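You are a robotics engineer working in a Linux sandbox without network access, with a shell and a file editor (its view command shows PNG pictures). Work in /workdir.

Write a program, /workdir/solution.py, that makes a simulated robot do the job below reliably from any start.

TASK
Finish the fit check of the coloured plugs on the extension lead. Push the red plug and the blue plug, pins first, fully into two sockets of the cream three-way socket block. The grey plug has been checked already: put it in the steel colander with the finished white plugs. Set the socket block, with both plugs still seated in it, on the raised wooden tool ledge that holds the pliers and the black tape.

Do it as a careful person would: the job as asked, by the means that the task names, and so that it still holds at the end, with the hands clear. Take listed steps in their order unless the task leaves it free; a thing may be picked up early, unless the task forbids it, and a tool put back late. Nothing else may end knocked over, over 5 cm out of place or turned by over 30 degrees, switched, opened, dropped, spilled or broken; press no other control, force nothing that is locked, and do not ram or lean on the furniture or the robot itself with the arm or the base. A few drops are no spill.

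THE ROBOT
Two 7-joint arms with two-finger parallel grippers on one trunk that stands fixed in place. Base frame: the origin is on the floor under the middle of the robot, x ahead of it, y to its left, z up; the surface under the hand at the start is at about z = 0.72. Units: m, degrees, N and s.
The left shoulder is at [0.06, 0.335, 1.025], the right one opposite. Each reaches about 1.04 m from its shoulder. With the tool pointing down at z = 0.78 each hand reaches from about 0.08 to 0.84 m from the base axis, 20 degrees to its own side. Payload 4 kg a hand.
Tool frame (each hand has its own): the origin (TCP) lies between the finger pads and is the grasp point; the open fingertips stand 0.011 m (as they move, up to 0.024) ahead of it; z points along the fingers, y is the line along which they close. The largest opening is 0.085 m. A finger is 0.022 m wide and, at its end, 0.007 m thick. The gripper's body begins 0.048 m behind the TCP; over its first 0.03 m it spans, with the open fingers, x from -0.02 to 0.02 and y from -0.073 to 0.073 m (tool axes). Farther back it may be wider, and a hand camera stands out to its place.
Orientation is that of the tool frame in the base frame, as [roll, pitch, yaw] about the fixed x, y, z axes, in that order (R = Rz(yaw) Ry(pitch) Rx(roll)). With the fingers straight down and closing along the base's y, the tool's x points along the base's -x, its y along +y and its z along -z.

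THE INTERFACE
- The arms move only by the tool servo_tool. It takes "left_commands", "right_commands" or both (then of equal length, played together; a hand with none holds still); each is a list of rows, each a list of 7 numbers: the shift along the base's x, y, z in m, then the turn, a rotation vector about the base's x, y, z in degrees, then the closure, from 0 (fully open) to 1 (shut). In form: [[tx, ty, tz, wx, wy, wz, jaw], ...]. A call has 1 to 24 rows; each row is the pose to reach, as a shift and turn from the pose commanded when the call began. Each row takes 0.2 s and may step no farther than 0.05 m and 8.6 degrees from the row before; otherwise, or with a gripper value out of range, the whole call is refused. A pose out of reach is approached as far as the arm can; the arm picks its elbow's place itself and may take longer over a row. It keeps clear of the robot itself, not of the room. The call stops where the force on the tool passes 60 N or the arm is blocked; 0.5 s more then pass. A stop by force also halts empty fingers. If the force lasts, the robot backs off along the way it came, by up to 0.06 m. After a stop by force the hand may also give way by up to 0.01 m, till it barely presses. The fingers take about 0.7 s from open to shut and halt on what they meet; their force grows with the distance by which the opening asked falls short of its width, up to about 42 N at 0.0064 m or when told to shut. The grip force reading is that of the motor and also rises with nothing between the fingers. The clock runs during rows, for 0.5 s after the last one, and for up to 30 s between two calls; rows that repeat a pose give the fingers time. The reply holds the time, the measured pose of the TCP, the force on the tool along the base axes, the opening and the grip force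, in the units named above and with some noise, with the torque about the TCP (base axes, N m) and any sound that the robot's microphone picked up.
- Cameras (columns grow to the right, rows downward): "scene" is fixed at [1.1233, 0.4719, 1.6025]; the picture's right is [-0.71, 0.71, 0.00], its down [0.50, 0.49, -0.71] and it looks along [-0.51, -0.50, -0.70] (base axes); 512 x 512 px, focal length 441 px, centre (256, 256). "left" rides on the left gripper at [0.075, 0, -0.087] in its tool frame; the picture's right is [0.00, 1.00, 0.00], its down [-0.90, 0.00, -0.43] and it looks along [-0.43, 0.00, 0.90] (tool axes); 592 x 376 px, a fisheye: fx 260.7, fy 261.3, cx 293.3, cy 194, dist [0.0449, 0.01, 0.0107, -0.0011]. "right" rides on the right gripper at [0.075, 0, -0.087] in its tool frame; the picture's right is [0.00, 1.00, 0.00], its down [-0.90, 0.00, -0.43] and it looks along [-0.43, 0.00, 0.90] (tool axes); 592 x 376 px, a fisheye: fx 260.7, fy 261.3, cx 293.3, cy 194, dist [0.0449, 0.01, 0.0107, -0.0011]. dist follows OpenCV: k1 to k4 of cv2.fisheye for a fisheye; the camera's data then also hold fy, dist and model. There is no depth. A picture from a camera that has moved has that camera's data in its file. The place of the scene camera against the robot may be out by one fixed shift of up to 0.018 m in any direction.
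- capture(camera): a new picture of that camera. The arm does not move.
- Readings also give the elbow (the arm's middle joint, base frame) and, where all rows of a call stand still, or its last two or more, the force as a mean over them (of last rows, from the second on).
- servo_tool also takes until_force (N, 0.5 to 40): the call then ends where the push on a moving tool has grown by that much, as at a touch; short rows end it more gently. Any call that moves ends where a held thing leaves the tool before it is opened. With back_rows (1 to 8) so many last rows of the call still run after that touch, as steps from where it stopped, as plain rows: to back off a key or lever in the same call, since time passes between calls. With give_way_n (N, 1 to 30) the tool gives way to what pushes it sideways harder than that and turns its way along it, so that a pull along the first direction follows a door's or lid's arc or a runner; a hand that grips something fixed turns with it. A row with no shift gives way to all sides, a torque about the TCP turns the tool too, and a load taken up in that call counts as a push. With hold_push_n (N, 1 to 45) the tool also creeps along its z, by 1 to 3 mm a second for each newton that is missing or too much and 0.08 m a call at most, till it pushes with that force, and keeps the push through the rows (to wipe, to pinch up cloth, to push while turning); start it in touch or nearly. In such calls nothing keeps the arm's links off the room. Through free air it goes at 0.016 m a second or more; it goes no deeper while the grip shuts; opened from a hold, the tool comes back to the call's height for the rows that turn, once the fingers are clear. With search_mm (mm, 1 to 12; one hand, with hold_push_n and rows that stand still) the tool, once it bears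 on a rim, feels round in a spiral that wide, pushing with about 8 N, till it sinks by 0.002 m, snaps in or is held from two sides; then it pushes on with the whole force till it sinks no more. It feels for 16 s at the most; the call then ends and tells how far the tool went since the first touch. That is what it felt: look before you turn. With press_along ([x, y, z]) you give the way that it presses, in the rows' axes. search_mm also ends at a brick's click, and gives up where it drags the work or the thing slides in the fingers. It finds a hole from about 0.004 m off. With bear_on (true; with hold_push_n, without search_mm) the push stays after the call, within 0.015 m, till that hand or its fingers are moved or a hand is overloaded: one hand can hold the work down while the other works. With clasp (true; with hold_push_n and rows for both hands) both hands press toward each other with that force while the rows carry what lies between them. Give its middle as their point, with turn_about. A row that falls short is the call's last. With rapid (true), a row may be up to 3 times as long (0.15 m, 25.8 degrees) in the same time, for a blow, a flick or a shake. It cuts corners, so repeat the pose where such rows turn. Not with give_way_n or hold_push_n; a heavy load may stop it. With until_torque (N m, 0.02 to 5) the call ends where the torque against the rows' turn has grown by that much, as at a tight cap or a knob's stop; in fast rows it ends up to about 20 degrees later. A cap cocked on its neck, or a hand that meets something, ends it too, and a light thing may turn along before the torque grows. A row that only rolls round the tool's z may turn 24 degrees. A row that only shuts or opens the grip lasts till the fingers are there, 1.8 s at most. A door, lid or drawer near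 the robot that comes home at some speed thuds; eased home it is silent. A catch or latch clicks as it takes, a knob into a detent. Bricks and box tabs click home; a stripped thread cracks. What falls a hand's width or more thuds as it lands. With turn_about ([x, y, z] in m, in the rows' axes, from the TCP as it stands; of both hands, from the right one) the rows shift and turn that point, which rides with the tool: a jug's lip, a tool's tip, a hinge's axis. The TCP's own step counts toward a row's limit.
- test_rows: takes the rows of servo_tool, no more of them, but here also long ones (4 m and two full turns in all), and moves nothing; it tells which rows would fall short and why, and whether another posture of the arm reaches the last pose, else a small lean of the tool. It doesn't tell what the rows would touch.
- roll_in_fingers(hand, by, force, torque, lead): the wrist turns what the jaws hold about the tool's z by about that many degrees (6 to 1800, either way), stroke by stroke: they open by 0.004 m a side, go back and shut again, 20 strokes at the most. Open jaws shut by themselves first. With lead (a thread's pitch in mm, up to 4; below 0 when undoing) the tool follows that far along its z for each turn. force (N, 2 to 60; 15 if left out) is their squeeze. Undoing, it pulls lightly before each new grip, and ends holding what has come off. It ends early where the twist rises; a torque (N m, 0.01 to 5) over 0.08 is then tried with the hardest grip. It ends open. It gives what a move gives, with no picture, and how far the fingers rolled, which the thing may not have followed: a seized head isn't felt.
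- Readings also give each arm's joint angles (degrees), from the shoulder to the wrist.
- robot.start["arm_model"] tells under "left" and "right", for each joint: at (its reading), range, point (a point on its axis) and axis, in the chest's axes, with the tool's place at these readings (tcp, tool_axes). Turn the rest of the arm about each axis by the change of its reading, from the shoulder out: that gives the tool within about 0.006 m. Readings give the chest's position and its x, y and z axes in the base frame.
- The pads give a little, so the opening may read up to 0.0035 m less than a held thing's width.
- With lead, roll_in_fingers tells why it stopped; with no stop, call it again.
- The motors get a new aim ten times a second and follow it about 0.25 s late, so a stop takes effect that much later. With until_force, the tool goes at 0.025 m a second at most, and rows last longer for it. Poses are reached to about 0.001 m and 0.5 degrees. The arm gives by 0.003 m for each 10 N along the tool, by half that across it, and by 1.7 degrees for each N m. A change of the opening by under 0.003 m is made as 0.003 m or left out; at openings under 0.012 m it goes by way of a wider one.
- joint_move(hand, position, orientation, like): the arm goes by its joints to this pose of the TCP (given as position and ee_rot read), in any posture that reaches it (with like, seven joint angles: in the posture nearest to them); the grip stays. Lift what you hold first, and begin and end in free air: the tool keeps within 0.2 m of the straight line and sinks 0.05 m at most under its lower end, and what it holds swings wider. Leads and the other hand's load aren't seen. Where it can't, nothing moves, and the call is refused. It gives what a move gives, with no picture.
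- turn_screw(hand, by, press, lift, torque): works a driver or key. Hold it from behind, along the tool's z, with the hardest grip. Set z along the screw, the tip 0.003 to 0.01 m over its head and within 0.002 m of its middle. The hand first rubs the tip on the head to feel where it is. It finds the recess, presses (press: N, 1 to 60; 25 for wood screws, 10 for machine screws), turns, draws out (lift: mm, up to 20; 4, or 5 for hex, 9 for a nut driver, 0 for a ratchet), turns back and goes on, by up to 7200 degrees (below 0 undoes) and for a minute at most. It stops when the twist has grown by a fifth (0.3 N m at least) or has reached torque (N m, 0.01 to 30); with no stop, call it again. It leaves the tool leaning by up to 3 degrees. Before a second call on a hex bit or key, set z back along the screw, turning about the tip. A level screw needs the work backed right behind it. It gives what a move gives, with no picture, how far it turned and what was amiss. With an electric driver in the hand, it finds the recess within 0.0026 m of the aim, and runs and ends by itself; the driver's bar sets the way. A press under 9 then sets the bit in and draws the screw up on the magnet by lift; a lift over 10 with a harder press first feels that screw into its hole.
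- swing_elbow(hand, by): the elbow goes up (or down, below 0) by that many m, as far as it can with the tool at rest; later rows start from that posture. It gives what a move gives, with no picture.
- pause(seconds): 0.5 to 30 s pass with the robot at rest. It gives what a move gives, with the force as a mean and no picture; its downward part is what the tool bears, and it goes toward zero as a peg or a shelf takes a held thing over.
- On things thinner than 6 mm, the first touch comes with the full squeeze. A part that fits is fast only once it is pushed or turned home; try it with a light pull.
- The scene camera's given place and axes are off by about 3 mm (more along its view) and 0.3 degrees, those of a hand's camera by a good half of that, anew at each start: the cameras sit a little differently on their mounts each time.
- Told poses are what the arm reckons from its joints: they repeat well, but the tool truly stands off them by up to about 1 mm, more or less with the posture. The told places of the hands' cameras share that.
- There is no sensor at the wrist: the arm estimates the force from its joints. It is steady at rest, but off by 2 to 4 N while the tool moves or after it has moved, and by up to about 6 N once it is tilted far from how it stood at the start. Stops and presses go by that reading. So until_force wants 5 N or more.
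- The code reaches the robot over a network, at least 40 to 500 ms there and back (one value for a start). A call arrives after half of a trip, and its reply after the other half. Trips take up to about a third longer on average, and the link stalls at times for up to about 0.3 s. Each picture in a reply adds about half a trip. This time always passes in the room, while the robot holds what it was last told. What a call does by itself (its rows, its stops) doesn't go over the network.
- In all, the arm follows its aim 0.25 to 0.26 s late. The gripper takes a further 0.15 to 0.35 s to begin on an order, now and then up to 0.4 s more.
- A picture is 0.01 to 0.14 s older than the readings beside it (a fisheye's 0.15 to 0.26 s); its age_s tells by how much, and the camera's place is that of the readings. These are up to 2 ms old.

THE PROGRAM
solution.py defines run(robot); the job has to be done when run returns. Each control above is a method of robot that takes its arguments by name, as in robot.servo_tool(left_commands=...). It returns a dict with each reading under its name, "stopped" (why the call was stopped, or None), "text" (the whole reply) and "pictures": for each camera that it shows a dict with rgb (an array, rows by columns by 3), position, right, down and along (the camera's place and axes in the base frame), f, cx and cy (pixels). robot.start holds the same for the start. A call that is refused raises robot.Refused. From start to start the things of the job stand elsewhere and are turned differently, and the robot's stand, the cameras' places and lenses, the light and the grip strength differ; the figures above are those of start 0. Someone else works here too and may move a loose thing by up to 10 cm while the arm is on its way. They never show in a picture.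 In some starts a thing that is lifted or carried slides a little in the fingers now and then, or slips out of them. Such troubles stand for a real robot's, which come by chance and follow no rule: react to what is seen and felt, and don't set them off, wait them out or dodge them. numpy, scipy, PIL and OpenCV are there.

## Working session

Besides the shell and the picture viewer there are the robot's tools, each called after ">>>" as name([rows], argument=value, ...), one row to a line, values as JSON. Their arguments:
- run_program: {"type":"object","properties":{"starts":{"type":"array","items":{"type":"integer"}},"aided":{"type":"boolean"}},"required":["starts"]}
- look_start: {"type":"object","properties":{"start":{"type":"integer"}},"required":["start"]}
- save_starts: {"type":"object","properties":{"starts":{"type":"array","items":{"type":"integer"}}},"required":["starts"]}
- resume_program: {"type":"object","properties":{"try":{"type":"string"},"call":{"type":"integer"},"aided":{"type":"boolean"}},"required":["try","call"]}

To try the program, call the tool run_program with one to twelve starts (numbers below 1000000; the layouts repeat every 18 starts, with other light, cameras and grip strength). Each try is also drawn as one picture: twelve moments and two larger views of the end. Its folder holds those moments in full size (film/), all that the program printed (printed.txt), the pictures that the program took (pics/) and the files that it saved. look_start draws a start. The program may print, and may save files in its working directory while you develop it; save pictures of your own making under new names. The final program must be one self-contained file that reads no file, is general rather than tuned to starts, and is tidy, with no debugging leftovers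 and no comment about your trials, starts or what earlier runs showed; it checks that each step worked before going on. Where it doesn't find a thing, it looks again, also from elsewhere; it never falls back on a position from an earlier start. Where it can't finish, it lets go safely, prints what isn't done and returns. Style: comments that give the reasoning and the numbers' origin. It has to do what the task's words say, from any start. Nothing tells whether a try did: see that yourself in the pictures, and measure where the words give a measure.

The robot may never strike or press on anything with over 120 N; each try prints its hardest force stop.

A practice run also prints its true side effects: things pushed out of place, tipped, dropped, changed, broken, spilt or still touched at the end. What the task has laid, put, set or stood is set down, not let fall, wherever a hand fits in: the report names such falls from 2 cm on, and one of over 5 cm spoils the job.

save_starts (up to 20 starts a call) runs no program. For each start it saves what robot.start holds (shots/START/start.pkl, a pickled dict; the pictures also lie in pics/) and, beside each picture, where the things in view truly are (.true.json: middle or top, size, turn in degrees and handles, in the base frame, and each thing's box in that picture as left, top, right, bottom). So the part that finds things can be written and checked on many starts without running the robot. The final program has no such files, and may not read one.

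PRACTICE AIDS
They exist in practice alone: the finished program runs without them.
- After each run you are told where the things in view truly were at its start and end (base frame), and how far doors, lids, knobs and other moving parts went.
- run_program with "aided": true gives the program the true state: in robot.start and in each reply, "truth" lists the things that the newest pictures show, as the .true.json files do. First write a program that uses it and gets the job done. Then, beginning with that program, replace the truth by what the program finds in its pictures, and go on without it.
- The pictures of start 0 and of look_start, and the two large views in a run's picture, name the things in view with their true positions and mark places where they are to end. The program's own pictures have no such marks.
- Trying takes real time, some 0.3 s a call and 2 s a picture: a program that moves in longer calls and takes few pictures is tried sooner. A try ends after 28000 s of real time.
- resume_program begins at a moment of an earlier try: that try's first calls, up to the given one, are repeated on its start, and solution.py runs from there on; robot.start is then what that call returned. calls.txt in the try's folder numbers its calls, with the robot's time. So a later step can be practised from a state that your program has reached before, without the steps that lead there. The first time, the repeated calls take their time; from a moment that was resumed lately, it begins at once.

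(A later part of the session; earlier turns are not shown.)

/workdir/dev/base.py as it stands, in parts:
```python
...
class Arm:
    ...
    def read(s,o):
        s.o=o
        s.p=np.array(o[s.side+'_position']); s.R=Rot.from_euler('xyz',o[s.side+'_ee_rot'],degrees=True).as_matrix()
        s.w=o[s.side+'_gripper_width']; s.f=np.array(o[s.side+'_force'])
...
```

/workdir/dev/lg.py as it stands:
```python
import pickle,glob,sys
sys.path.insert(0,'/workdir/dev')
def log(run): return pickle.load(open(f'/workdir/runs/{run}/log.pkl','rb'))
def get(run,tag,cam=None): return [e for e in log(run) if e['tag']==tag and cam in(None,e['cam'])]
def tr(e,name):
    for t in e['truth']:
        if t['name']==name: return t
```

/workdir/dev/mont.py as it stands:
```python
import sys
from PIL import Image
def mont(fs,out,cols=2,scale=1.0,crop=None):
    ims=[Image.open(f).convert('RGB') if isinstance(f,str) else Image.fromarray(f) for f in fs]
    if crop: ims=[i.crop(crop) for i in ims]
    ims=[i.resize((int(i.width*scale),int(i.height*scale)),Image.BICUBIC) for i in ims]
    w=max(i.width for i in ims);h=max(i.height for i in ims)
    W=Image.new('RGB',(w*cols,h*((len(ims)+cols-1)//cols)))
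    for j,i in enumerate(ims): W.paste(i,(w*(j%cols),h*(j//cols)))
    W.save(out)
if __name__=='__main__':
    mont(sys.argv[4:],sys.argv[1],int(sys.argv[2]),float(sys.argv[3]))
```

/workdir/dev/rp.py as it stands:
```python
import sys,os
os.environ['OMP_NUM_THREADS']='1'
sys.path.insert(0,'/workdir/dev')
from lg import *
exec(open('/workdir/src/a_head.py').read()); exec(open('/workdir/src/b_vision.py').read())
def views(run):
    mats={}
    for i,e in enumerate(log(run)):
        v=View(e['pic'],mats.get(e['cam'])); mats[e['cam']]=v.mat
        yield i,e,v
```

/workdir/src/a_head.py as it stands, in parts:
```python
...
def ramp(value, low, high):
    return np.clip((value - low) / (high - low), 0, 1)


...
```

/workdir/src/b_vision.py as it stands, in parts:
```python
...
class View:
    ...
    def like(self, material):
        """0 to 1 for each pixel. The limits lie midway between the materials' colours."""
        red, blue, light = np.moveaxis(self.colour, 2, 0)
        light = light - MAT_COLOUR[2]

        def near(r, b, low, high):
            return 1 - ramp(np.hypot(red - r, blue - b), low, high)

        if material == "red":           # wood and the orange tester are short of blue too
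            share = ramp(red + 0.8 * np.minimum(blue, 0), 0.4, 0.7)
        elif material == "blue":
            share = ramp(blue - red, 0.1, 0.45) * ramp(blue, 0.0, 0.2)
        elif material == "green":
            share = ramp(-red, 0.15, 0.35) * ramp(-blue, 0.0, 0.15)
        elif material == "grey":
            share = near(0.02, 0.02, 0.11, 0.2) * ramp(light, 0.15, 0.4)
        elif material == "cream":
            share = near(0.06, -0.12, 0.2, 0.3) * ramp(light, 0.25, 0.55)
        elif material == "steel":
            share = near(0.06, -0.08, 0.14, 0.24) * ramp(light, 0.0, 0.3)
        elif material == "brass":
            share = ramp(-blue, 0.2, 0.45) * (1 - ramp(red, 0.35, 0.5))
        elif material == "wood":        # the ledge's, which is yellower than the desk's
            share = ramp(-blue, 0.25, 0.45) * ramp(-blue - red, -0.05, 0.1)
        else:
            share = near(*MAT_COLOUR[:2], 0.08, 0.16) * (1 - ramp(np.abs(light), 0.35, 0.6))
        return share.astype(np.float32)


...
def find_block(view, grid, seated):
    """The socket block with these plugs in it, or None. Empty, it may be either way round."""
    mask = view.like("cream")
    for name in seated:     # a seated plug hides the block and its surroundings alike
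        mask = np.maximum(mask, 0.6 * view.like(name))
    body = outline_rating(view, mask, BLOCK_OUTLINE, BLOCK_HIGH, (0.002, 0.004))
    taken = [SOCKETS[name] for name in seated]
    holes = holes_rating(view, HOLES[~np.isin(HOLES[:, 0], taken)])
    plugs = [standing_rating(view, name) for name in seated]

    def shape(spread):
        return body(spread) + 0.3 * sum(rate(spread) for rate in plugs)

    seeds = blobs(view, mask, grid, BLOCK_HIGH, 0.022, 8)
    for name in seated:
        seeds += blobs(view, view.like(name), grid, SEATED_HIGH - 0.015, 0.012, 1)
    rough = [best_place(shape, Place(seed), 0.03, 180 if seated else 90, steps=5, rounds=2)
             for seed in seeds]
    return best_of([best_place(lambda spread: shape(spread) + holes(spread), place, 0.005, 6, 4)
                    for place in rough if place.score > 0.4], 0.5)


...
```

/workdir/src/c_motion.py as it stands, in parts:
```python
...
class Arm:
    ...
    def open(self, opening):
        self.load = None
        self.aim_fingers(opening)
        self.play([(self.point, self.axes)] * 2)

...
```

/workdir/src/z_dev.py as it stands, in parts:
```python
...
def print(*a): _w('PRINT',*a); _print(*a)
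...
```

View /workdir/pics/m.png

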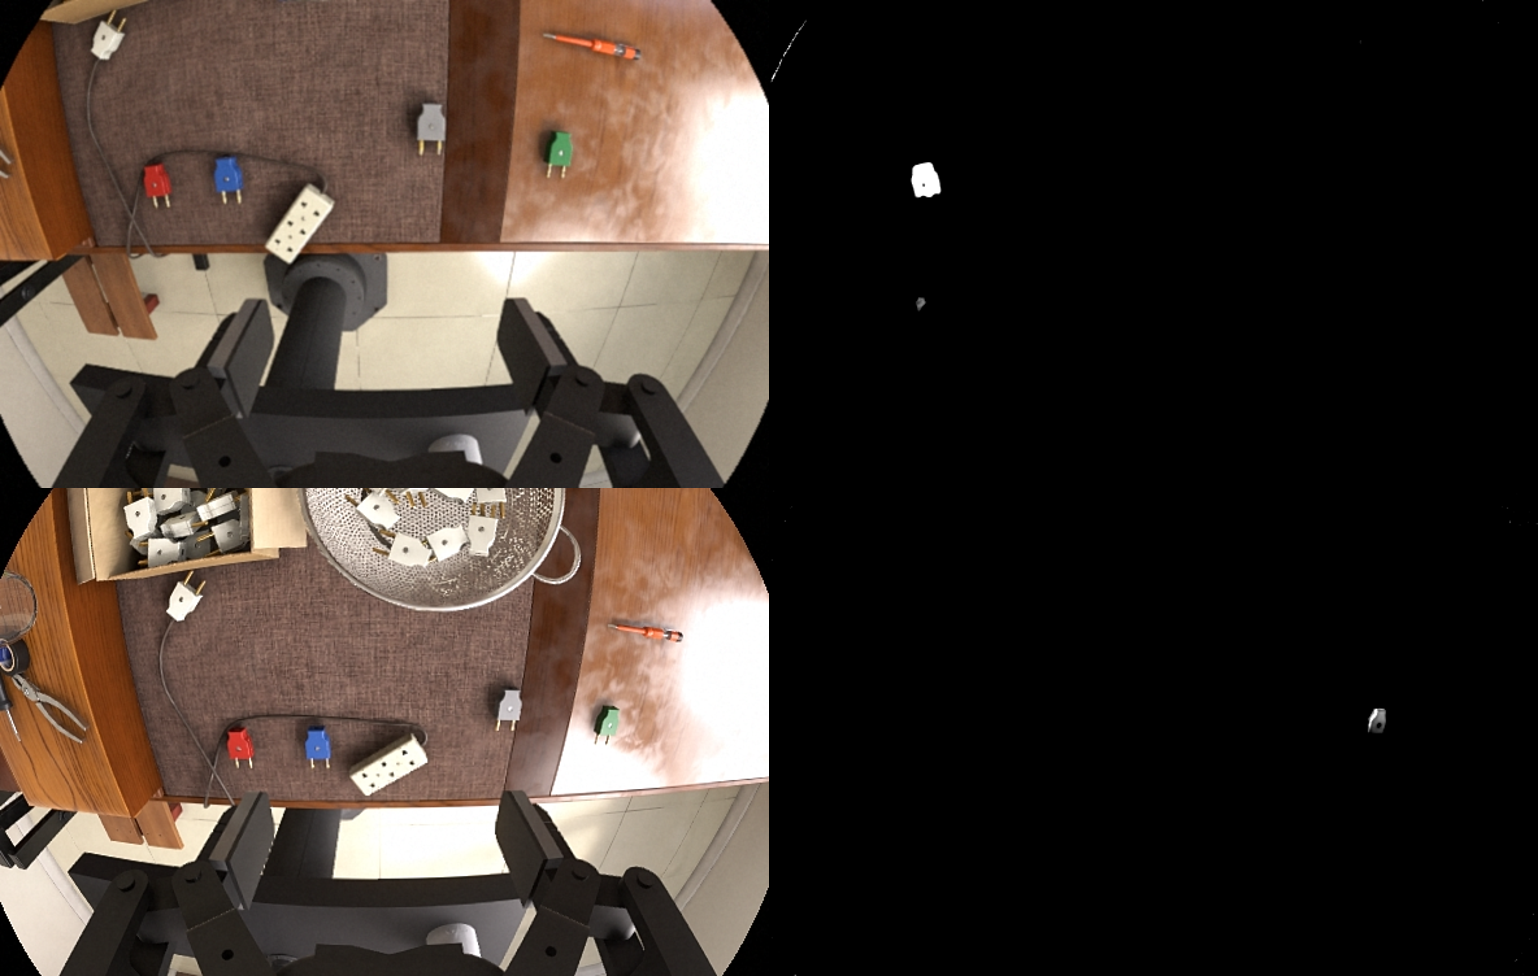

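```bash
cd /workdir && python3 - <<'E'
s=open('src/b_vision.py').read()
s=s.replace("for place in rough if place.score > 0.4], 0.5)","for place in rough if place.score > 0.4], 0.95)")
s=s.replace("ramp(-red, 0.15, 0.35) * ramp(-blue, 0.0, 0.15)","ramp(-red, 0.05, 0.25) * ramp(-red - blue, 0.1, 0.3)")
open('src/b_vision.py','w').write(s)
E
cat runs/011_start36/printed.txt; sed -n 1,60p runs/011_start36/log.txt | cut -c1-150; python3 - <<'E'
exec(open('dev/rp.py').read())
from mont import mont
L=log('011_start36')
print([(i,e['tag'][:22]) for i,e in enumerate(L)][:28])
mont([L[i]['pic']['rgb'] for i in (0,1,4,5,11,21,24,27)],'pics/m.png',2,1.2,(0,0,592,290))
E
```

```text
trying to set the socket block on the ledge: the fingers closed to 0.040 m, which is not the socket block
trying to set the socket block on the ledge: the fingers closed to 0.040 m, which is not the socket block
trying to set the socket block on the ledge: the fingers closed to 0.040 m, which is not the socket block
trying to set the socket block on the ledge: the fingers closed to 0.040 m, which is not the socket block
trying to set the socket block on the ledge: the fingers closed to 0.040 m, which is not the socket block
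trying to set the socket block on the ledge: the fingers closed to 0.040 m, which is not the socket block
not done: set the socket block on the ledge
1 1.8 L park [0.5004, 0.2499, 0.9995] w 0.0853 f -2.1 [2, 22, -11, 88, 4, 70, 166]
2 9.7 R park [0.5004, -0.2998, 0.9999] w 0.0853 f -1.3 [0, 21, -5, 90, 2, 70, -5]
3 11.1 R travel<survey<seat [0.5598, -0.1997, 1.0] w 0.0853 f -1.4 
4 PIC 0 right survey<seat
      = find_block Place([ 0.6147 -0.1683] -67.8 s1.35)
      = find_plug red Place([0.551  0.0275] -180.0 s0.80)
      = find_plug blue Place([ 0.5505 -0.0734] 179.4 s0.88)
      = find_plug grey Place([ 0.6008 -0.2999] -180.0 s0.96)
      = find_plug green Place([ 0.5817 -0.4486] -180.0 s0.87)
5 14.7 R travel<close_in<clear_block [0.6146, -0.1681, 0.87] w 0.0853 f -0.7 
6 15.8 R travel<close_in<clear_block [0.6146, -0.1687, 0.8202] w 0.0853 f 0.1 
7 PIC 1 right close_in<clear_block<seat
      = find_block Place([ 0.6126 -0.1695] -67.4 s1.53)
      = lead_on_top n128 -0.006..0.025
8 17.6 R travel<lead_end<clear_block [0.6139, -0.1687, 0.8699] w 0.0853 f -0.5 
9 19.2 R travel<lead_end<clear_block [0.644, -0.2973, 0.8699] w 0.0853 f -0.1 
10 20.1 R travel<lead_end<clear_block [0.6436, -0.2978, 0.8552] w 0.0853 f 0.7 
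11 PIC 2 right lead_end<clear_block<seat
      = find_block Place([ 0.6127 -0.1678] -67.4 s1.42)
      = lead_mark 1 0.1755
12 22.8 R travel<lead_end<clear_block [0.5439, -0.0575, 0.8705] w 0.0853 f -0.3 
13 23.7 R travel<lead_end<clear_block [0.5435, -0.0573, 0.8556] w 0.0853 f 0.6 
14 PIC 3 right lead_end<clear_block<seat
      = find_block Place([ 0.6143 -0.1702] -67.8 s1.38)
      = lead_mark -1 0.0955
      = lead_end 1
15 27.2 R travel<clear_block<seat [0.6337, -0.2209, 0.8704] w 0.0452 f -0.3 
16 28.7 R travel<clear_block<seat [0.633, -0.2204, 0.7827] w 0.0452 f 0.5 
17 31.0 R lower<clear_block<seat [0.633, -0.2198, 0.7595] w 0.0452 f 0.9 
18 35.9 R clear_block<seat [0.593, -0.1244, 0.7595] w 0.0452 f 0.0 
19 37.0 R rise<clear_block<seat [0.5934, -0.1236, 0.8214] w 0.0452 f -1.2 
20 38.1 R travel<close_in<clear_block [0.5927, -0.1239, 0.8706] w 0.0853 f -0.3 
21 41.0 R travel<close_in<clear_block [0.6124, -0.1699, 0.87] w 0.0853 f 0.0 
22 42.2 R travel<close_in<clear_block [0.6125, -0.1698, 0.8205] w 0.0853 f -0.5 
23 PIC 4 right close_in<clear_block<seat
      = find_block Place([ 0.6131 -0.1693] -67.4 s1.51)
      = lead_on_top n104 -0.041..-0.022
24 44.0 R travel<lead_end<clear_block [0.6123, -0.1698, 0.8695] w 0.0853 f -1.2 
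25 45.6 R travel<lead_end<clear_block [0.6444, -0.2976, 0.8698] w 0.0853 f -0.1 
26 46.5 R travel<lead_end<clear_block [0.6443, -0.2977, 0.856] w 0.0853 f -0.7 
27 PIC 5 right lead_end<clear_block<seat
      = find_block Place([ 0.6128 -0.168 ] -67.2 s1.42)
      = lead_mark 1 0.2136
28 49.3 R travel<lead_end<clear_block [0.5446, -0.0574, 0.8698] w 0.0853 f 0.4 
29 50.2 R travel<lead_end<clear_block [0.5438, -0.057, 0.8549] w 0.0853 f 0.8 
30 PIC 6 right lead_end<clear_block<seat
      = find_block Place([ 0.6141 -0.1703] -67.2 s1.41)
      = lead_mark -1 0.0685
      = lead_end 1
31 53.8 R travel<clear_block<seat [0.615, -0.1775, 0.8703] w 0.0452 f -1.3 
32 55.1 R travel<clear_block<seat [0.616, -0.177, 0.7827] w 0.0452 f 0.4 
33 57.4 R lower<clear_block<seat [0.6156, -0.1771, 0.7587] w 0.0452 f 0.9 
34 61.0 R clear_block<seat [0.5889, -0.1128, 0.7598] w 0.0452 f -0.1 
35 62.1 R rise<clear_block<seat [0.5889, -0.1128, 0.8212] w 0.0452 f -0.6 
36 63.7 R travel<close_in<clear_block [0.5888, -0.1129, 0.8698] w 0.0853 f 0.0 
37 66.6 R travel<close_in<clear_block [0.6127, -0.1693, 0.87] w 0.0853 f 0.4 
38 67.7 R travel<close_in<clear_block [0.6128, -0.1694, 0.8208] w 0.0853 f 0.6 
39 PIC 7 right close_in<clear_block<seat
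      = find_block Place([ 0.613  -0.1693] -67.2 s1.66)
      = lead_on_top []
[(0, 'survey<seat'), (1, 'close_in<clear_block<s'), (2, 'lead_end<clear_block<s'), (3, 'lead_end<clear_block<s'), (4, 'close_in<clear_block<s'), (5, 'lead_end<clear_block<s'), (6, 'lead_end<clear_block<s'), (7, 'close_in<clear_block<s'), (8, 'close_in<pick<seat'), (9, 'close_in<enter_socket<'), (10, 'enter_socket<insert<se'), (11, 'survey<seat'), (12, 'close_in<pick<seat'), (13, 'close_in<enter_socket<'), (14, 'enter_socket<insert<se'), (15, 'close_in<press_home<se'), (16, 'survey<put_grey_away'), (17, 'see_colander<put_grey_'), (18, 'close_in<pick<put_grey'), (19, 'put_grey_away'), (20, 'put_grey_away'), (21, 'survey<shelve_block'), (22, 'lead_end<shelve_block'), (23, 'lead_end<shelve_block'), (24, 'see_ledge<shelve_block'), (25, 'see_ledge<shelve_block'), (26, 'close_in<pick<shelve_b'), (27, 'survey<shelve_block')]
```

View /workdir/pics/m.png

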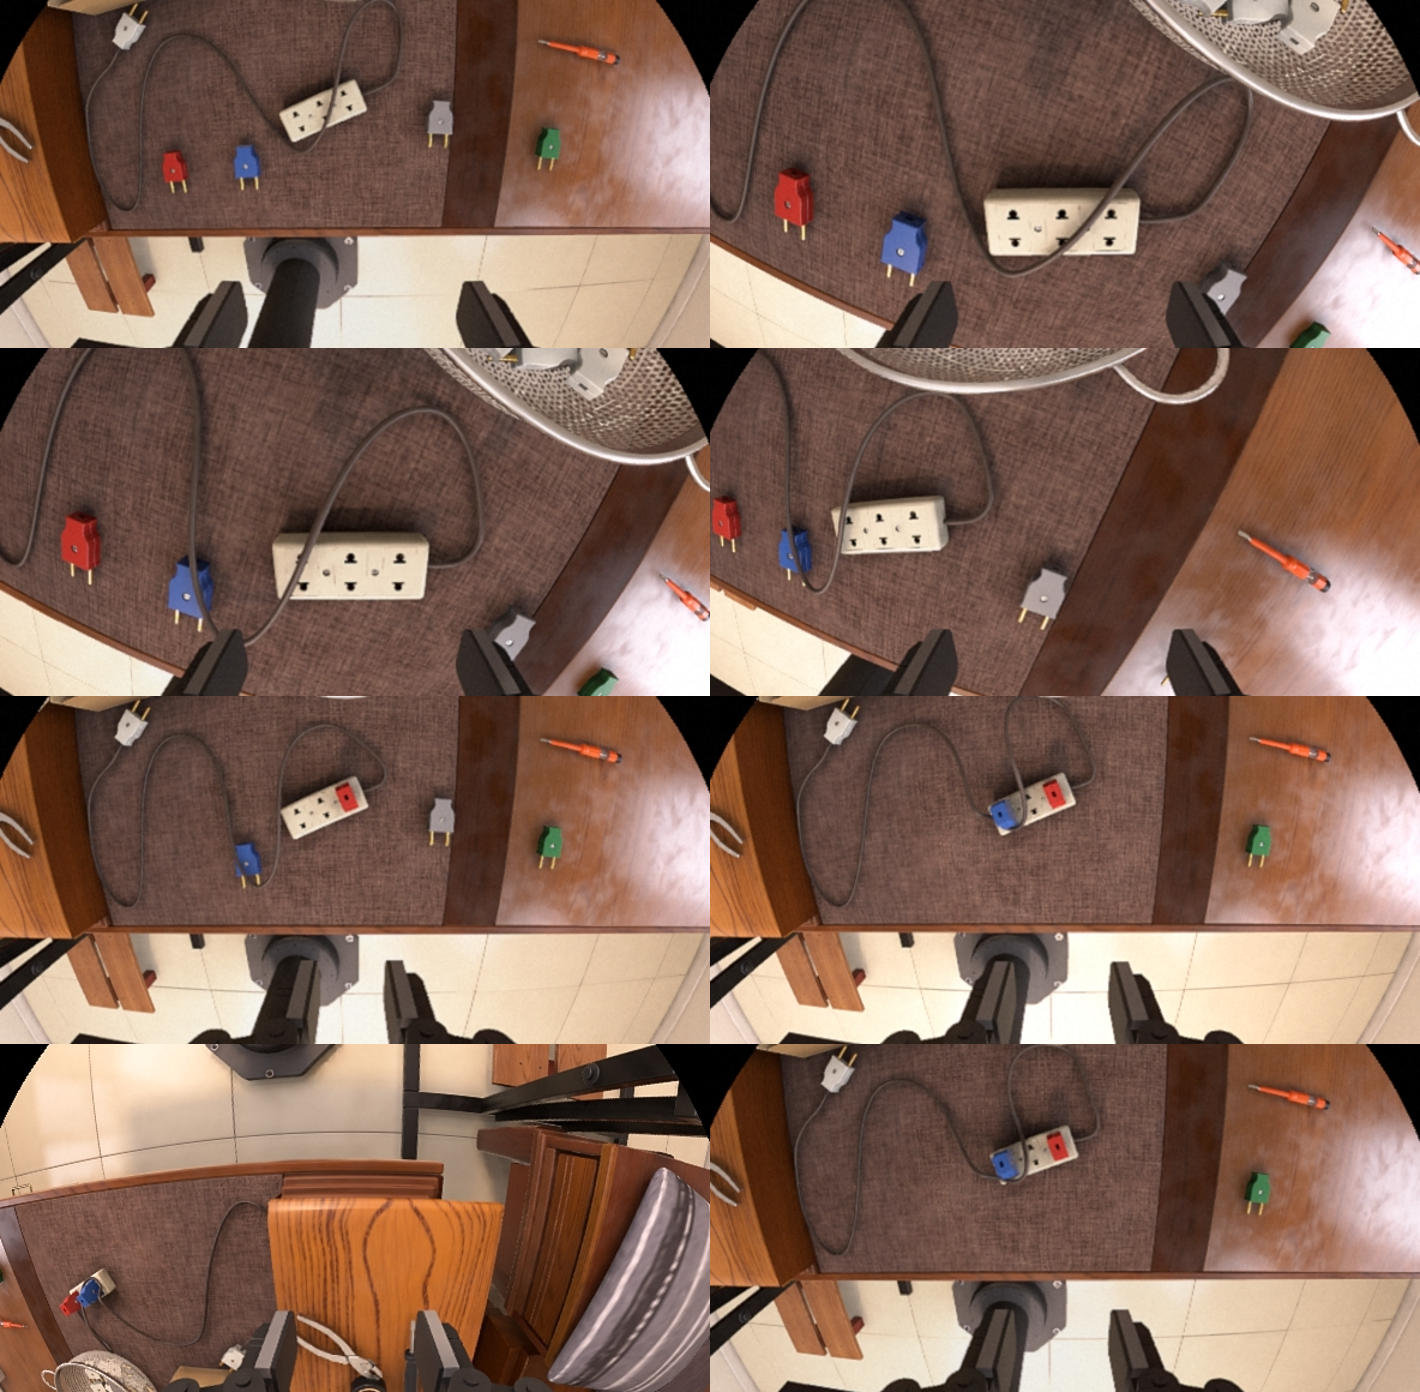

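```bash
cd /workdir && cat runs/011_start38/printed.txt; grep -v "travel<" runs/011_start38/log.txt | sed -n 1,135p | cut -c1-130; python3 - <<'E'
exec(open('dev/rp.py').read())
from mont import mont
L=log('011_start38')
print([(i,e['tag'][:18]) for i,e in enumerate(L)][:44])
E
```

```text
trying to seat the blue plug: the pins of the blue plug do not enter the socket
trying to set the socket block on the ledge: a finger came down on something beside the socket block
trying to set the socket block on the ledge: a finger came down on something beside the socket block
trying to set the socket block on the ledge: a finger came down on something beside the socket block
trying to set the socket block on the ledge: a finger came down on something beside the socket block
trying to set the socket block on the ledge: a finger came down on something beside the socket block
trying to set the socket block on the ledge: a finger came down on something beside the socket block
not done: set the socket block on the ledge
1 1.2 L park [0.4999, 0.2498, 0.9994] w 0.0853 f 3.6 [2, 22, -12, 88, 4, 70, 166]
2 9.4 R park [0.5005, -0.2999, 1.0001] w 0.0853 f -1.4 [1, 21, -4, 90, 2, 70, -5]
4 PIC 0 right survey<seat
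      = find_block Place([0.5969 0.0275] -2.2 s1.10)
      = find_plug red Place([0.5542 0.0779] 176.2 s0.81)
      = find_plug blue Place([ 0.5541 -0.0219] -180.0 s0.85)
      = find_plug grey Place([ 0.6029 -0.2459] 179.4 s0.96)
      = find_plug green Place([ 0.5834 -0.3927] -178.1 s0.82)
7 PIC 1 right close_in<clear_block<seat
      = find_block Place([0.5906 0.0286] -1.9 s1.40)
      = lead_on_top n107 0.020..0.041
11 PIC 2 right lead_end<clear_block<seat
      = find_block Place([0.5922 0.0284] -1.5 s1.32)
      = lead_mark 1 0.3945
14 PIC 3 right lead_end<clear_block<seat
      = find_block Place([0.5895 0.028 ] -2.2 s1.33)
      = lead_mark -1 0.341
      = lead_end 1
17 35.3 R lower<clear_block<seat [0.6624, 0.0263, 0.7588] w 0.0451 f 1.0 
18 40.8 R clear_block<seat [0.5457, 0.0305, 0.7591] w 0.0451 f 0.7 
19 41.6 R clear_block<seat [0.5417, 0.0307, 0.7593] w 0.0451 f -0.2 
20 42.6 R rise<clear_block<seat [0.5414, 0.0306, 0.8212] w 0.0451 f -0.1 
24 PIC 4 right close_in<clear_block<seat
      T red plug [0.507, 0.088, 0.727] -112.0 90
      = find_block Place([0.5901 0.0281] -1.9 s1.53)
      = lead_on_top n122 0.019..0.025
28 PIC 5 right lead_end<clear_block<seat
      = find_block Place([0.5921 0.0285] -1.9 s1.41)
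      = lead_mark 1 0.0489
31 PIC 6 right lead_end<clear_block<seat
      = find_block Place([0.5891 0.0279] -1.9 s1.35)
      = lead_mark -1 0.347
      = lead_end -1
34 63.7 R lower<clear_block<seat [0.5785, 0.0288, 0.7594] w 0.0451 f 1.3 
35 67.3 R clear_block<seat [0.6518, 0.0259, 0.7593] w 0.0451 f 0.9 
36 68.4 R rise<clear_block<seat [0.6514, 0.0262, 0.821] w 0.0451 f -0.1 
40 PIC 7 right close_in<clear_block<seat
      T three-way [0.605, 0.027, 0.73] -84.0 0
      = find_block Place([0.6019 0.0296] 5.0 s1.34)
      = lead_on_top n111 -0.041..0.041
44 PIC 8 right lead_end<clear_block<seat
      = find_block Place([0.6027 0.0297] 5.8 s1.20)
      = lead_mark 1 0.4433
47 PIC 9 right lead_end<clear_block<seat
      = find_block Place([0.5999 0.0286] 5.8 s1.22)
      = lead_mark -1 0.3407
      = lead_end 1
50 89.4 R lower<clear_block<seat [0.6726, 0.036, 0.759] w 0.0451 f 1.6 
51 94.8 R clear_block<seat [0.5539, 0.0267, 0.7598] w 0.0451 f 0.2 
52 96.5 R clear_block<seat [0.5288, 0.0236, 0.7592] w 0.0451 f -0.2 
53 97.5 R rise<clear_block<seat [0.5283, 0.0231, 0.8215] w 0.0451 f -0.5 
54 99.5 R park<pick<seat [0.5291, 0.0236, 0.9394] w 0.0451 f 0.8 
55 102.1 R park<pick<seat [0.4997, -0.2998, 0.9994] w 0.0451 f 0.1 [1, 20, -4, 90, 2, 69, -5]
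58 PIC 10 left close_in<pick<seat
      = find_plug red Place([0.5058 0.088 ] 158.1 s0.95)
62 PIC 11 left close_in<pick<seat
      = find_plug red Place([0.5042 0.0893] 158.1 s0.95)
63 110.1 L pick<seat [0.5046, 0.0899, 0.7727] w 0.0399 f 0.6 
64 112.0 L lower<pick<seat [0.5043, 0.0894, 0.7468] w 0.0399 f 1.0 
65 113.8 L shut<pick<seat [0.5043, 0.0895, 0.7468] w 0.0283 f 1.1 
66 115.2 L hand_over<seat [0.5042, 0.0894, 0.8309] w 0.0283 f -0.8 
67 117.8 L hand_over<seat [0.5145, -0.0643, 0.85] w 0.0283 f -0.2 
68 120.7 R hand_over<seat [0.5599, -0.1098, 0.9021] w 0.0359 f -3.0 
69 122.1 R hand_over<seat [0.5335, -0.0842, 0.8544] w 0.0359 f -1.5 
70 124.0 R shut<hand_over<seat [0.5337, -0.084, 0.8543] w 0.0151 f -1.6 
71 125.4 L open<hand_over<seat [0.5145, -0.0641, 0.8498] w 0.05 f -0.4 
72 126.6 L hand_over<seat [0.4805, -0.0307, 0.8866] w 0.05 f 0.0 
73 129.1 L hand_over<seat [0.4499, 0.12, 0.9511] w 0.05 f 0.7 
74 131.7 L park<hand_over<seat [0.4999, 0.2497, 1.0001] w 0.05 f 0.6 [2, 22, -12, 89, 5, 70, 165]
77 PIC 12 right close_in<enter_socket<insert
      T red plug [0.631, 0.031, 0.811] -85.0 0
      = find_block Place([0.6006 0.0291] 5.8 s1.39)
78 137.9 R enter_socket<insert<seat [0.6148, 0.0302, 0.8062] w 0.0147 f 0.4 
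79 140.3 R lower<enter_socket<insert [0.6148, 0.0305, 0.7865] w 0.0147 f 6.3 
80 PIC 13 right enter_socket<insert<seat
      T red plug [0.616, 0.029, 0.768] -84.0 0
      = pin_to_hole red [0.0163 0.0006 0.    ]
81 141.6 R enter_socket<insert<seat [0.6141, 0.0306, 0.8269] w 0.0147 f -0.4 
83 PIC 14 right close_in<enter_socket<insert
      T red plug [0.629, 0.031, 0.811] -84.0 0
      = find_block Place([0.6008 0.03  ] 5.8 s1.39)
84 143.9 R enter_socket<insert<seat [0.6158, 0.0318, 0.8088] w 0.0147 f 0.5 
85 146.3 R lower<enter_socket<insert [0.6156, 0.0315, 0.7908] w 0.0147 f 1.8  TOUCH
86 PIC 15 right enter_socket<insert<seat
      T red plug [0.616, 0.03, 0.768] -85.0 0
      = pin_to_hole red [ 0.0159 -0.0002  0.    ]
87 147.4 R rise<enter_socket<insert [0.6148, 0.0321, 0.7936] w 0.0147 f -0.3 
88 148.9 R enter_socket<insert<seat [0.6301, 0.031, 0.7928] w 0.0147 f -0.3 
89 151.7 R lower<enter_socket<insert [0.6306, 0.0319, 0.7738] w 0.0147 f 0.6 
90 154.9 R lower<insert<seat [0.6312, 0.0326, 0.7733] w 0.0147 f 1.5  TOUCH
91 156.3 R open<insert<seat [0.6309, 0.0318, 0.7726] w 0.0269 f 0.3 
92 157.3 R rise<insert<seat [0.6309, 0.031, 0.8181] w 0.0269 f 0.2 
94 PIC 16 right close_in<press_home<seat
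      T red plug [0.632, 0.031, 0.751] -84.0 0
      = find_block Place([0.6005 0.0307] 5.0 s1.63)
95 161.8 R tail_height<press_home<seat [0.628, 0.0318, 0.8238] w 0.0 f 0.0 
96 163.1 R shut<tail_height<press_home [0.628, 0.0318, 0.8239] w 0.0 f 0.0 
97 168.1 R lower<tail_height<press_home [0.6292, 0.0326, 0.8014] w 0.0 f 26.3 
98 169.3 R tail_height<press_home<seat [0.6278, 0.0313, 0.8235] w 0.0 f 0.6 
      = tail_height red 28 -0.0008
101 PIC 17 right survey<seat
      = find_block Place([0.6077 0.0294] 3.9 s1.29)
      = find_plug blue Place([ 0.5537 -0.0227] -180.0 s0.80)
      = find_plug grey Place([ 0.6029 -0.2465] 179.4 s0.94)
      = find_plug green Place([ 0.5838 -0.3937] -180.0 s0.82)
102 176.7 R park<pick<seat [0.4995, -0.2998, 1.0008] w 0.0 f 0.3 [1, 20, -3, 90, 1, 70, -5]
105 PIC 18 left close_in<pick<seat
      = find_plug blue Place([ 0.547  -0.0237] -180.0 s0.90)
106 181.3 L pick<seat [0.5461, -0.0241, 0.7717] w 0.0393 f 0.2 
107 183.2 L lower<pick<seat [0.547, -0.0233, 0.7462] w 0.0393 f 3.6 
108 189.2 L shut<pick<seat [0.5479, -0.0231, 0.7476] w 0.0296 f 5.5 
109 190.6 L hand_over<seat [0.5463, -0.0237, 0.8304] w 0.0296 f -1.6 
110 193.6 L hand_over<seat [0.5143, -0.0644, 0.8489] w 0.0288 f -0.5 [51, 42, 18, 124, 22, -40, 158] heard: snap
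111 196.4 R hand_over<seat [0.5599, -0.1093, 0.9007] w 0.0359 f -1.4 
112 197.9 R hand_over<seat [0.5341, -0.0838, 0.8532] w 0.0359 f -0.3 
113 203.9 R shut<hand_over<seat [0.5344, -0.0839, 0.852] w 0.0168 f -5.1 
114 206.2 L open<hand_over<seat [0.5126, -0.064, 0.8459] w 0.0504 f 0.0 
115 207.3 L hand_over<seat [0.48, -0.0309, 0.8859] w 0.0504 f -0.5 
116 209.8 L hand_over<seat [0.4494, 0.1201, 0.9503] w 0.0504 f 1.3 
117 212.3 L park<hand_over<seat [0.5001, 0.2501, 0.9995] w 0.0504 f -0.8 [2, 22, -12, 88, 5, 70, 165]
120 PIC 19 right close_in<enter_socket<insert
      T blue plug [0.581, 0.024, 0.821] -86.0 2
      = find_block Place([0.6008 0.0309] 4.6 s1.50)
121 218.1 R enter_socket<insert<seat [0.5871, 0.0298, 0.8052] w 0.0147 f -0.5 
122 220.5 R lower<enter_socket<insert [0.5873, 0.0294, 0.7803] w 0.0147 f 2.4 
123 PIC 20 right enter_socket<insert<seat
      T blue plug [0.588, 0.026, 0.772] -85.0 2
      = pin_to_hole blue [-0.0121  0.0034  0.    ]
124 221.6 R enter_socket<insert<seat [0.5864, 0.0293, 0.8189] w 0.0147 f 1.5 
126 PIC 21 right close_in<enter_socket<insert
      T blue plug [0.575, 0.025, 0.821] -85.0 2
      = find_block Place([0.6001 0.0311] 4.6 s1.54)
127 224.3 R enter_socket<insert<seat [0.5866, 0.0295, 0.8053] w 0.0147 f -0.4 
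128 226.7 R lower<enter_socket<insert [0.5867, 0.0295, 0.7805] w 0.0147 f 1.6 
129 PIC 22 right enter_socket<insert<seat
[(0, 'survey<seat'), (1, 'close_in<clear_blo'), (2, 'lead_end<clear_blo'), (3, 'lead_end<clear_blo'), (4, 'close_in<clear_blo'), (5, 'lead_end<clear_blo'), (6, 'lead_end<clear_blo'), (7, 'close_in<clear_blo'), (8, 'lead_end<clear_blo'), (9, 'lead_end<clear_blo'), (10, 'close_in<pick<seat'), (11, 'close_in<pick<seat'), (12, 'close_in<enter_soc'), (13, 'enter_socket<inser'), (14, 'close_in<enter_soc'), (15, 'enter_socket<inser'), (16, 'close_in<press_hom'), (17, 'survey<seat'), (18, 'close_in<pick<seat'), (19, 'close_in<enter_soc'), (20, 'enter_socket<inser'), (21, 'close_in<enter_soc'), (22, 'enter_socket<inser'), (23, 'close_in<enter_soc'), (24, 'enter_socket<inser'), (25, 'close_in<enter_soc'), (26, 'enter_socket<inser'), (27, 'survey<seat'), (28, 'close_in<pick<seat'), (29, 'close_in<enter_soc'), (30, 'enter_socket<inser'), (31, 'close_in<press_hom'), (32, 'survey<put_grey_aw'), (33, 'see_colander<put_g'), (34, 'close_in<pick<put_'), (35, 'put_grey_away'), (36, 'put_grey_away'), (37, 'survey<shelve_bloc'), (38, 'lead_end<shelve_bl'), (39, 'lead_end<shelve_bl'), (40, 'see_ledge<shelve_b'), (41, 'see_ledge<shelve_b'), (42, 'close_in<pick<shel'), (43, 'survey<shelve_bloc')]
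```

```bash
cd /workdir && python3 - <<'E'
exec(open('dev/rp.py').read())
from mont import mont
L=log('011_start38')
mont([L[i]['pic']['rgb'] for i in (0,1,4,7,12,17,18,19,27,37)],'pics/m.png',2,1.2,(0,0,592,260))
E
```

```text
(no output)
```

View /workdir/pics/m.png

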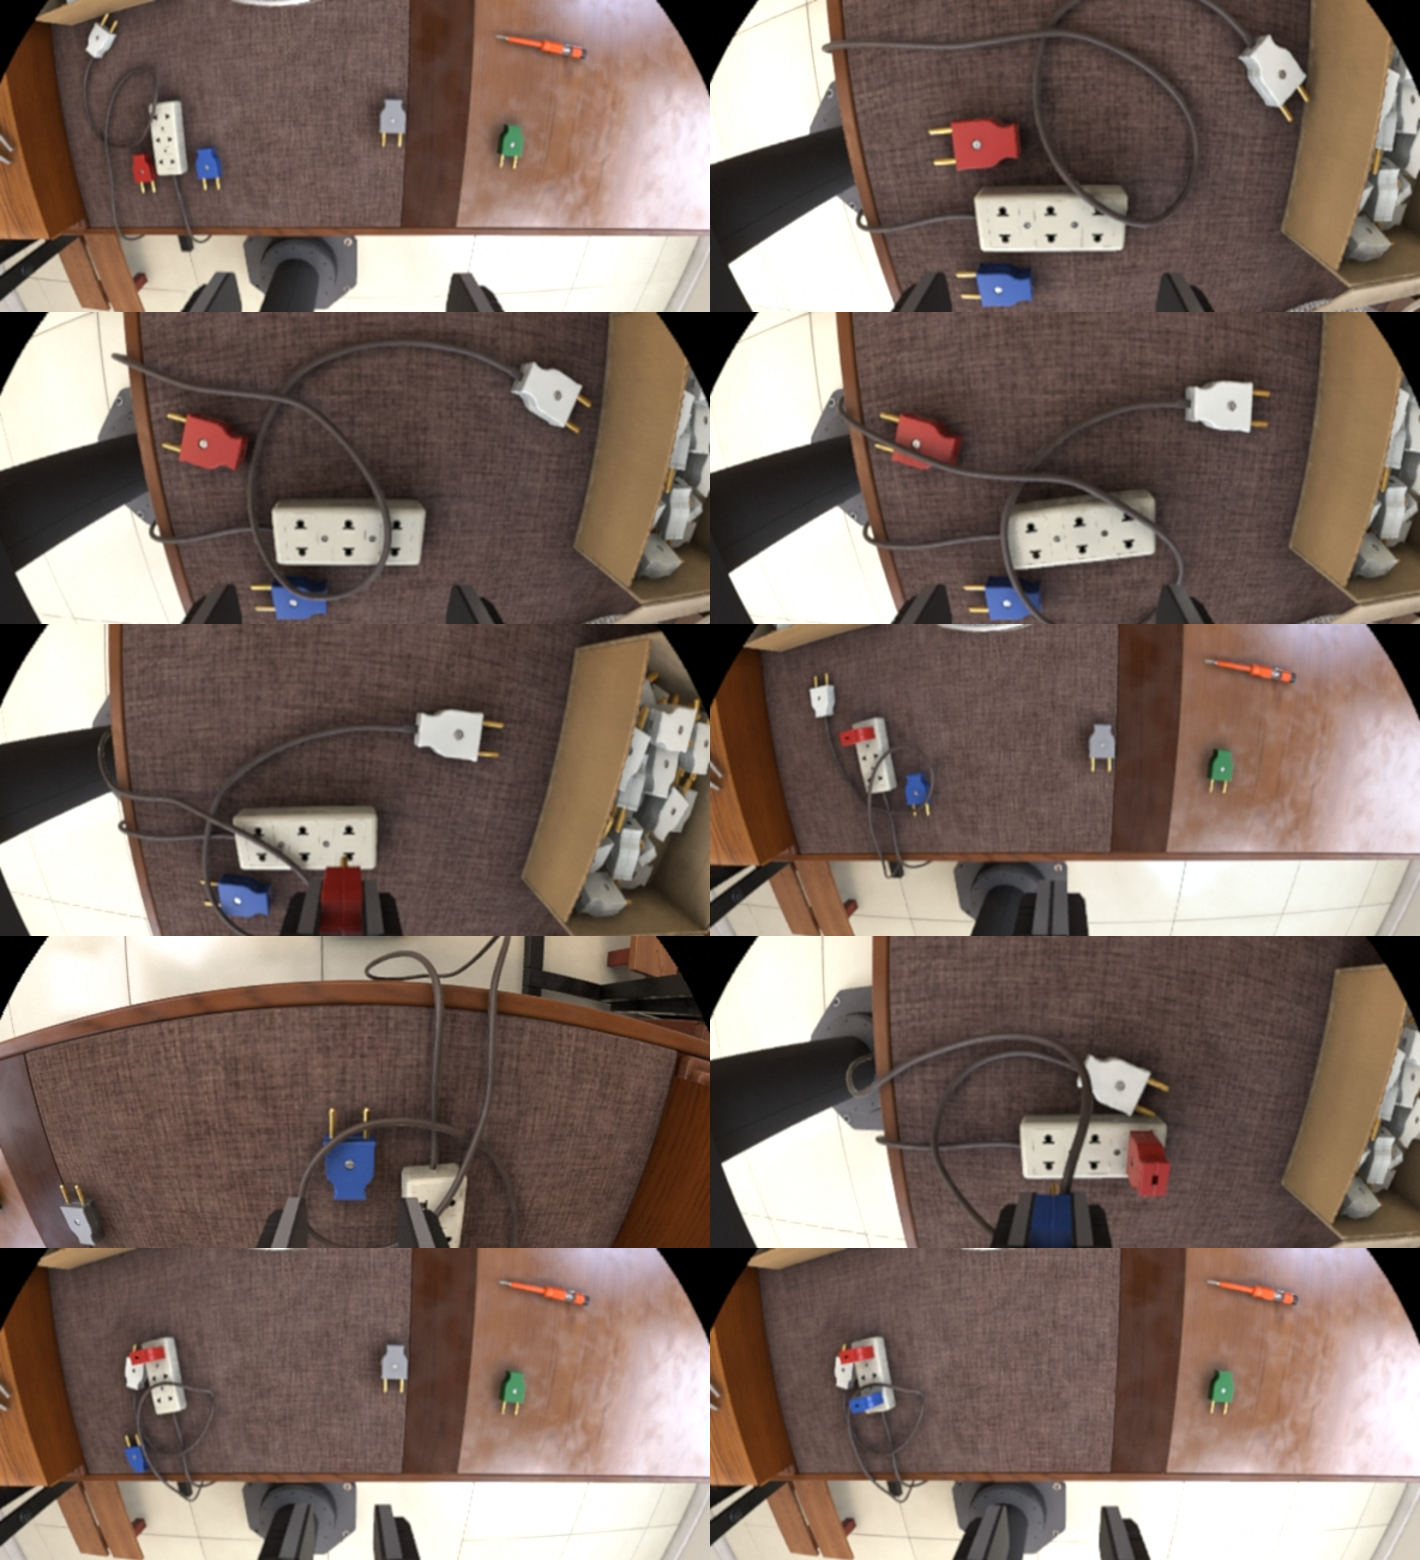

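```bash
cd /workdir && for r in runs/01[01]_*; do echo $r; grep -E "heard|lower<insert|= tail_height|lower<tail|lower<enter" $r/log.txt | grep -v "^--" | sed -e 's/\[[-0-9, ]*\] //' | cut -c1-150 | head -14; done; python3 dev/pin.py 011 2>&1 | tail -30
```

```text
runs/010_start39
29 62.6 R lower<insert<seat [0.5877, -0.1829, 0.7877] w 0.0149 f 1.1  TOUCH
33 67.4 R lower<insert<seat [0.59, -0.1894, 0.7876] w 0.0149 f 0.9  TOUCH
36 84.9 R lower<insert<seat [0.5957, -0.1937, 0.7705] w 0.0149 f 1.1 heard: snap TOUCH
43 99.0 R lower<tail_height<press_home [0.5981, -0.1916, 0.8015] w 0.0 f 2.3  TOUCH
      = tail_height red 28 -0.0007
68 148.9 R lower<insert<seat [0.6055, -0.1454, 0.7884] w 0.0149 f 1.1  TOUCH
72 155.0 R lower<insert<seat [0.6042, -0.1379, 0.777] w 0.0149 f -0.3  TOUCH
73 158.6 R lower<insert<seat [0.6049, -0.1378, 0.7713] w 0.0149 f 1.2 heard: snap TOUCH
80 172.5 R lower<tail_height<press_home [0.6056, -0.1363, 0.8015] w 0.0 f 2.4  TOUCH
      = tail_height blue 28 -0.0007
132 266.9 L lower<tail_height<shelve_block [0.5548, 0.2445, 0.8863] w 0.0 f 2.8  TOUCH
      = tail_height red 28 -0.0009
136 275.9 L lower<tail_height<shelve_block [0.5549, 0.3022, 0.8863] w 0.0 f 2.9  TOUCH
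      = tail_height blue 28 -0.0009
runs/011_start36
61 107.1 R lower<enter_socket<insert [0.6188, -0.1821, 0.79] w 0.0148 f 1.2  TOUCH
65 112.8 R lower<enter_socket<insert [0.6245, -0.1948, 0.7786] w 0.0148 f 0.6  TOUCH
66 117.1 R lower<insert<seat [0.6271, -0.1939, 0.7654] w 0.0151 f 1.9 heard: snap TOUCH
92 168.2 R lower<enter_socket<insert [0.6089, -0.156, 0.7894] w 0.018 f 0.1  TOUCH
96 173.4 R lower<enter_socket<insert [0.6036, -0.1402, 0.7832] w 0.018 f -0.6  TOUCH
97 178.2 R lower<insert<seat [0.6089, -0.1362, 0.7678] w 0.018 f 1.7  TOUCH
104 190.3 R lower<tail_height<press_home [0.6061, -0.1426, 0.804] w 0.0 f 4.3  TOUCH
      = tail_height blue 28 0.0018
runs/011_start38
79 140.3 R lower<enter_socket<insert [0.6148, 0.0305, 0.7865] w 0.0147 f 6.3 
85 146.3 R lower<enter_socket<insert [0.6156, 0.0315, 0.7908] w 0.0147 f 1.8  TOUCH
89 151.7 R lower<enter_socket<insert [0.6306, 0.0319, 0.7738] w 0.0147 f 0.6 
90 154.9 R lower<insert<seat [0.6312, 0.0326, 0.7733] w 0.0147 f 1.5  TOUCH
97 168.1 R lower<tail_height<press_home [0.6292, 0.0326, 0.8014] w 0.0 f 26.3 
      = tail_height red 28 -0.0008
110 193.6 L hand_over<seat [0.5143, -0.0644, 0.8489] w 0.0288 f -0.5 heard: snap
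122 220.5 R lower<enter_socket<insert [0.5873, 0.0294, 0.7803] w 0.0147 f 2.4 
128 226.7 R lower<enter_socket<insert [0.5867, 0.0295, 0.7805] w 0.0147 f 1.6 
134 233.2 R lower<enter_socket<insert [0.5865, 0.0282, 0.7803] w 0.0147 f 0.8 
140 239.5 R lower<enter_socket<insert [0.5873, 0.029, 0.7807] w 0.0147 f 1.2 
175 314.1 R lower<enter_socket<insert [0.587, 0.0297, 0.792] w 0.0151 f 1.5  TOUCH
179 319.2 R lower<enter_socket<insert [0.5749, 0.0266, 0.7749] w 0.0151 f 2.6 
180 322.2 R lower<insert<seat [0.5756, 0.0269, 0.7748] w 0.0147 f 1.6  TOUCH
runs/011_start44
29 59.4 R lower<enter_socket<insert [0.5953, -0.165, 0.7922] w 0.0151 f 3.0  TOUCH
33 65.4 R lower<enter_socket<insert [0.5881, -0.175, 0.7754] w 0.0151 f 1.5 
34 68.1 R lower<insert<seat [0.5885, -0.175, 0.7753] w 0.0151 f 1.9  TOUCH
41 80.9 R lower<tail_height<press_home [0.5886, -0.177, 0.8014] w 0.0 f 1.8  TOUCH
      = tail_height red 28 -0.0008
66 126.4 R lower<enter_socket<insert [0.611, -0.1403, 0.7885] w 0.0149 f 1.8  TOUCH
70 132.3 R lower<enter_socket<insert [0.6182, -0.1288, 0.7717] w 0.0149 f 2.6 
71 135.3 R lower<insert<seat [0.6185, -0.1284, 0.7715] w 0.0149 f 3.9  TOUCH
78 148.1 R lower<tail_height<press_home [0.6193, -0.1297, 0.8016] w 0.0 f 3.3  TOUCH
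      = tail_height blue 28 -0.0006
runs/011_start46
29 55.3 R lower<enter_socket<insert [0.6252, 0.0289, 0.7853] w 0.0147 f 5.2 
35 61.4 R lower<enter_socket<insert [0.626, 0.0274, 0.7853] w 0.0147 f 1.1  TOUCH
39 66.4 R lower<enter_socket<insert [0.6263, 0.0406, 0.7743] w 0.0147 f 1.8  TOUCH
40 70.5 R lower<insert<seat [0.6282, 0.0414, 0.7648] w 0.0147 f 3.2 heard: snap TOUCH
66 112.5 R lower<enter_socket<insert [0.6263, 0.0003, 0.7886] w 0.0147 f 0.7  TOUCH
70 117.2 R lower<enter_socket<insert [0.6286, -0.0155, 0.7818] w 0.0147 f 0.1  TOUCH
71 122.2 R lower<insert<seat [0.6323, -0.0146, 0.7651] w 0.0147 f 0.8 heard: snap TOUCH
126 205.5 L lower<tail_height<shelve_block [0.5589, 0.2973, 0.8871] w 0.0 f 4.5  TOUCH
      = tail_height red 28 -0.0001
130 213.3 L lower<tail_height<shelve_block [0.5569, 0.3535, 0.8869] w 0.0 f 3.8  TOUCH
      = tail_height blue 28 -0.0003
runs/011_start47
31 61.1 R lower<enter_socket<insert [0.5091, -0.1111, 0.7895] w 0.0148 f -0.2  TOUCH
35 65.4 R lower<enter_socket<insert [0.5191, -0.1221, 0.7842] w 0.0148 f 2.5  TOUCH
36 69.1 R lower<insert<seat [0.519, -0.1217, 0.7727] w 0.0148 f 3.2 heard: snap TOUCH
62 114.2 R lower<enter_socket<insert [0.488, -0.0944, 0.7867] w 0.0148 f -0.2  TOUCH
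66 118.6 R lower<enter_socket<insert [0.4758, -0.0871, 0.7805] w 0.0148 f 0.3  TOUCH
67 122.3 R lower<insert<seat [0.4758, -0.0863, 0.7696] w 0.0148 f 1.2 heard: snap TOUCH
runs/011_start48
29 63.2 R lower<enter_socket<insert [0.4595, -0.1244, 0.7891] w 0.0148 f 1.9  TOUCH
33 68.5 R lower<enter_socket<insert [0.4469, -0.1344, 0.7724] w 0.0148 f 1.4 
34 70.9 R lower<insert<seat [0.4467, -0.1341, 0.7722] w 0.0148 f 3.6  TOUCH
41 82.6 R lower<tail_height<press_home [0.4499, -0.1346, 0.8019] w 0.0 f 2.1  TOUCH
      = tail_height red 28 -0.0003
66 126.4 R lower<enter_socket<insert [0.4831, -0.1074, 0.7892] w 0.0148 f 0.3  TOUCH
70 131.6 R lower<enter_socket<insert [0.4914, -0.0998, 0.7723] w 0.0148 f 1.1 
71 134.0 R lower<insert<seat [0.4918, -0.0996, 0.7723] w 0.0148 f 3.3  TOUCH
78 145.7 R lower<tail_height<press_home [0.4938, -0.1003, 0.8021] w 0.0 f 2.8  TOUCH
      = tail_height blue 28 -0.0001
131 233.8 L lower<tail_height<shelve_block [0.5089, 0.3561, 0.8869] w 0.0 f 2.7  TOUCH
      = tail_height red 28 -0.0003
135 241.8 L lower<tail_height<shelve_block [0.5083, 0.2997, 0.8871] w 0.0 f 2.2  TOUCH
      = tail_height blue 28 -0.0001
runs/011_start51
29 52.6 R lower<enter_socket<insert [0.4633, -0.1236, 0.7863] w 0.0148 f 1.1  TOUCH
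33 57.6 R lower<enter_socket<insert [0.4644, -0.1379, 0.7694] w 0.0148 f 1.1 
34 59.9 R lower<insert<seat [0.4646, -0.1379, 0.769] w 0.0152 f 0.1  TOUCH
41 70.9 R lower<tail_height<press_home [0.4664, -0.1374, 0.8019] w 0.0 f 3.0  TOUCH
      = tail_height red 28 -0.0003
66 115.6 R lower<enter_socket<insert [0.4645, -0.0928, 0.786] w 0.0152 f 1.8  TOUCH
70 120.5 R lower<enter_socket<insert [0.4632, -0.079, 0.769] w 0.0152 f 1.3 
71 122.8 R lower<insert<seat [0.4636, -0.0786, 0.7683] w 0.0148 f 0.8  TOUCH
runs/011_start52
29 53.5 R lower<enter_socket<insert [0.4366, -0.2231, 0.785] w 0.0149 f 2.4  TOUCH
33 58.7 R lower<enter_socket<insert [0.4453, -0.2329, 0.7736] w 0.0149 f 1.2  TOUCH
34 61.5 R lower<insert<seat [0.4454, -0.2324, 0.7679] w 0.0149 f 1.9 heard: snap TOUCH
60 102.8 R lower<enter_socket<insert [0.4222, -0.1998, 0.7931] w 0.0151 f 1.6  TOUCH
64 107.5 R lower<enter_socket<insert [0.4136, -0.1868, 0.7869] w 0.0151 f -0.2  TOUCH
65 110.9 R lower<insert<seat [0.4137, -0.1863, 0.7762] w 0.0151 f 3.3 heard: snap TOUCH
runs/011_start36 10 red [-0.65 -0.12]
runs/011_start36 14 blue [0.02 1.51]
runs/011_start38 13 red [-0.13  0.47]
runs/011_start38 15 red [0.22 0.02]
runs/011_start38 20 blue [ 2.5  -0.07]
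runs/011_start38 22 blue [ 2.98 -0.28]
runs/011_start38 24 blue [ 2.81 -0.51]
runs/011_start38 26 blue [3.29 0.33]
runs/011_start38 30 blue [-0.71 -0.01]
runs/011_start44 4 red [-0.57  0.85]
runs/011_start44 9 blue [ 0.33 -0.56]
runs/011_start46 4 red [-0.37 -0.33]
runs/011_start46 6 red [-0.03  0.29]
runs/011_start46 10 blue [ 1.03 -0.02]
runs/011_start47 5 red [0.03 0.81]
runs/011_start47 9 blue [ 0.34 -0.39]
runs/011_start48 4 red [-0.31 -0.04]
runs/011_start48 9 blue [ 0.28 -0.31]
runs/011_start51 4 red [0.67 0.48]
runs/011_start51 9 blue [ 0.9  -0.42]
runs/011_start52 4 red [0.06 1.03]
runs/011_start52 8 blue [-0.48 -0.63]
22 mean [0.55 0.1 ] sd [1.2  0.55]
```

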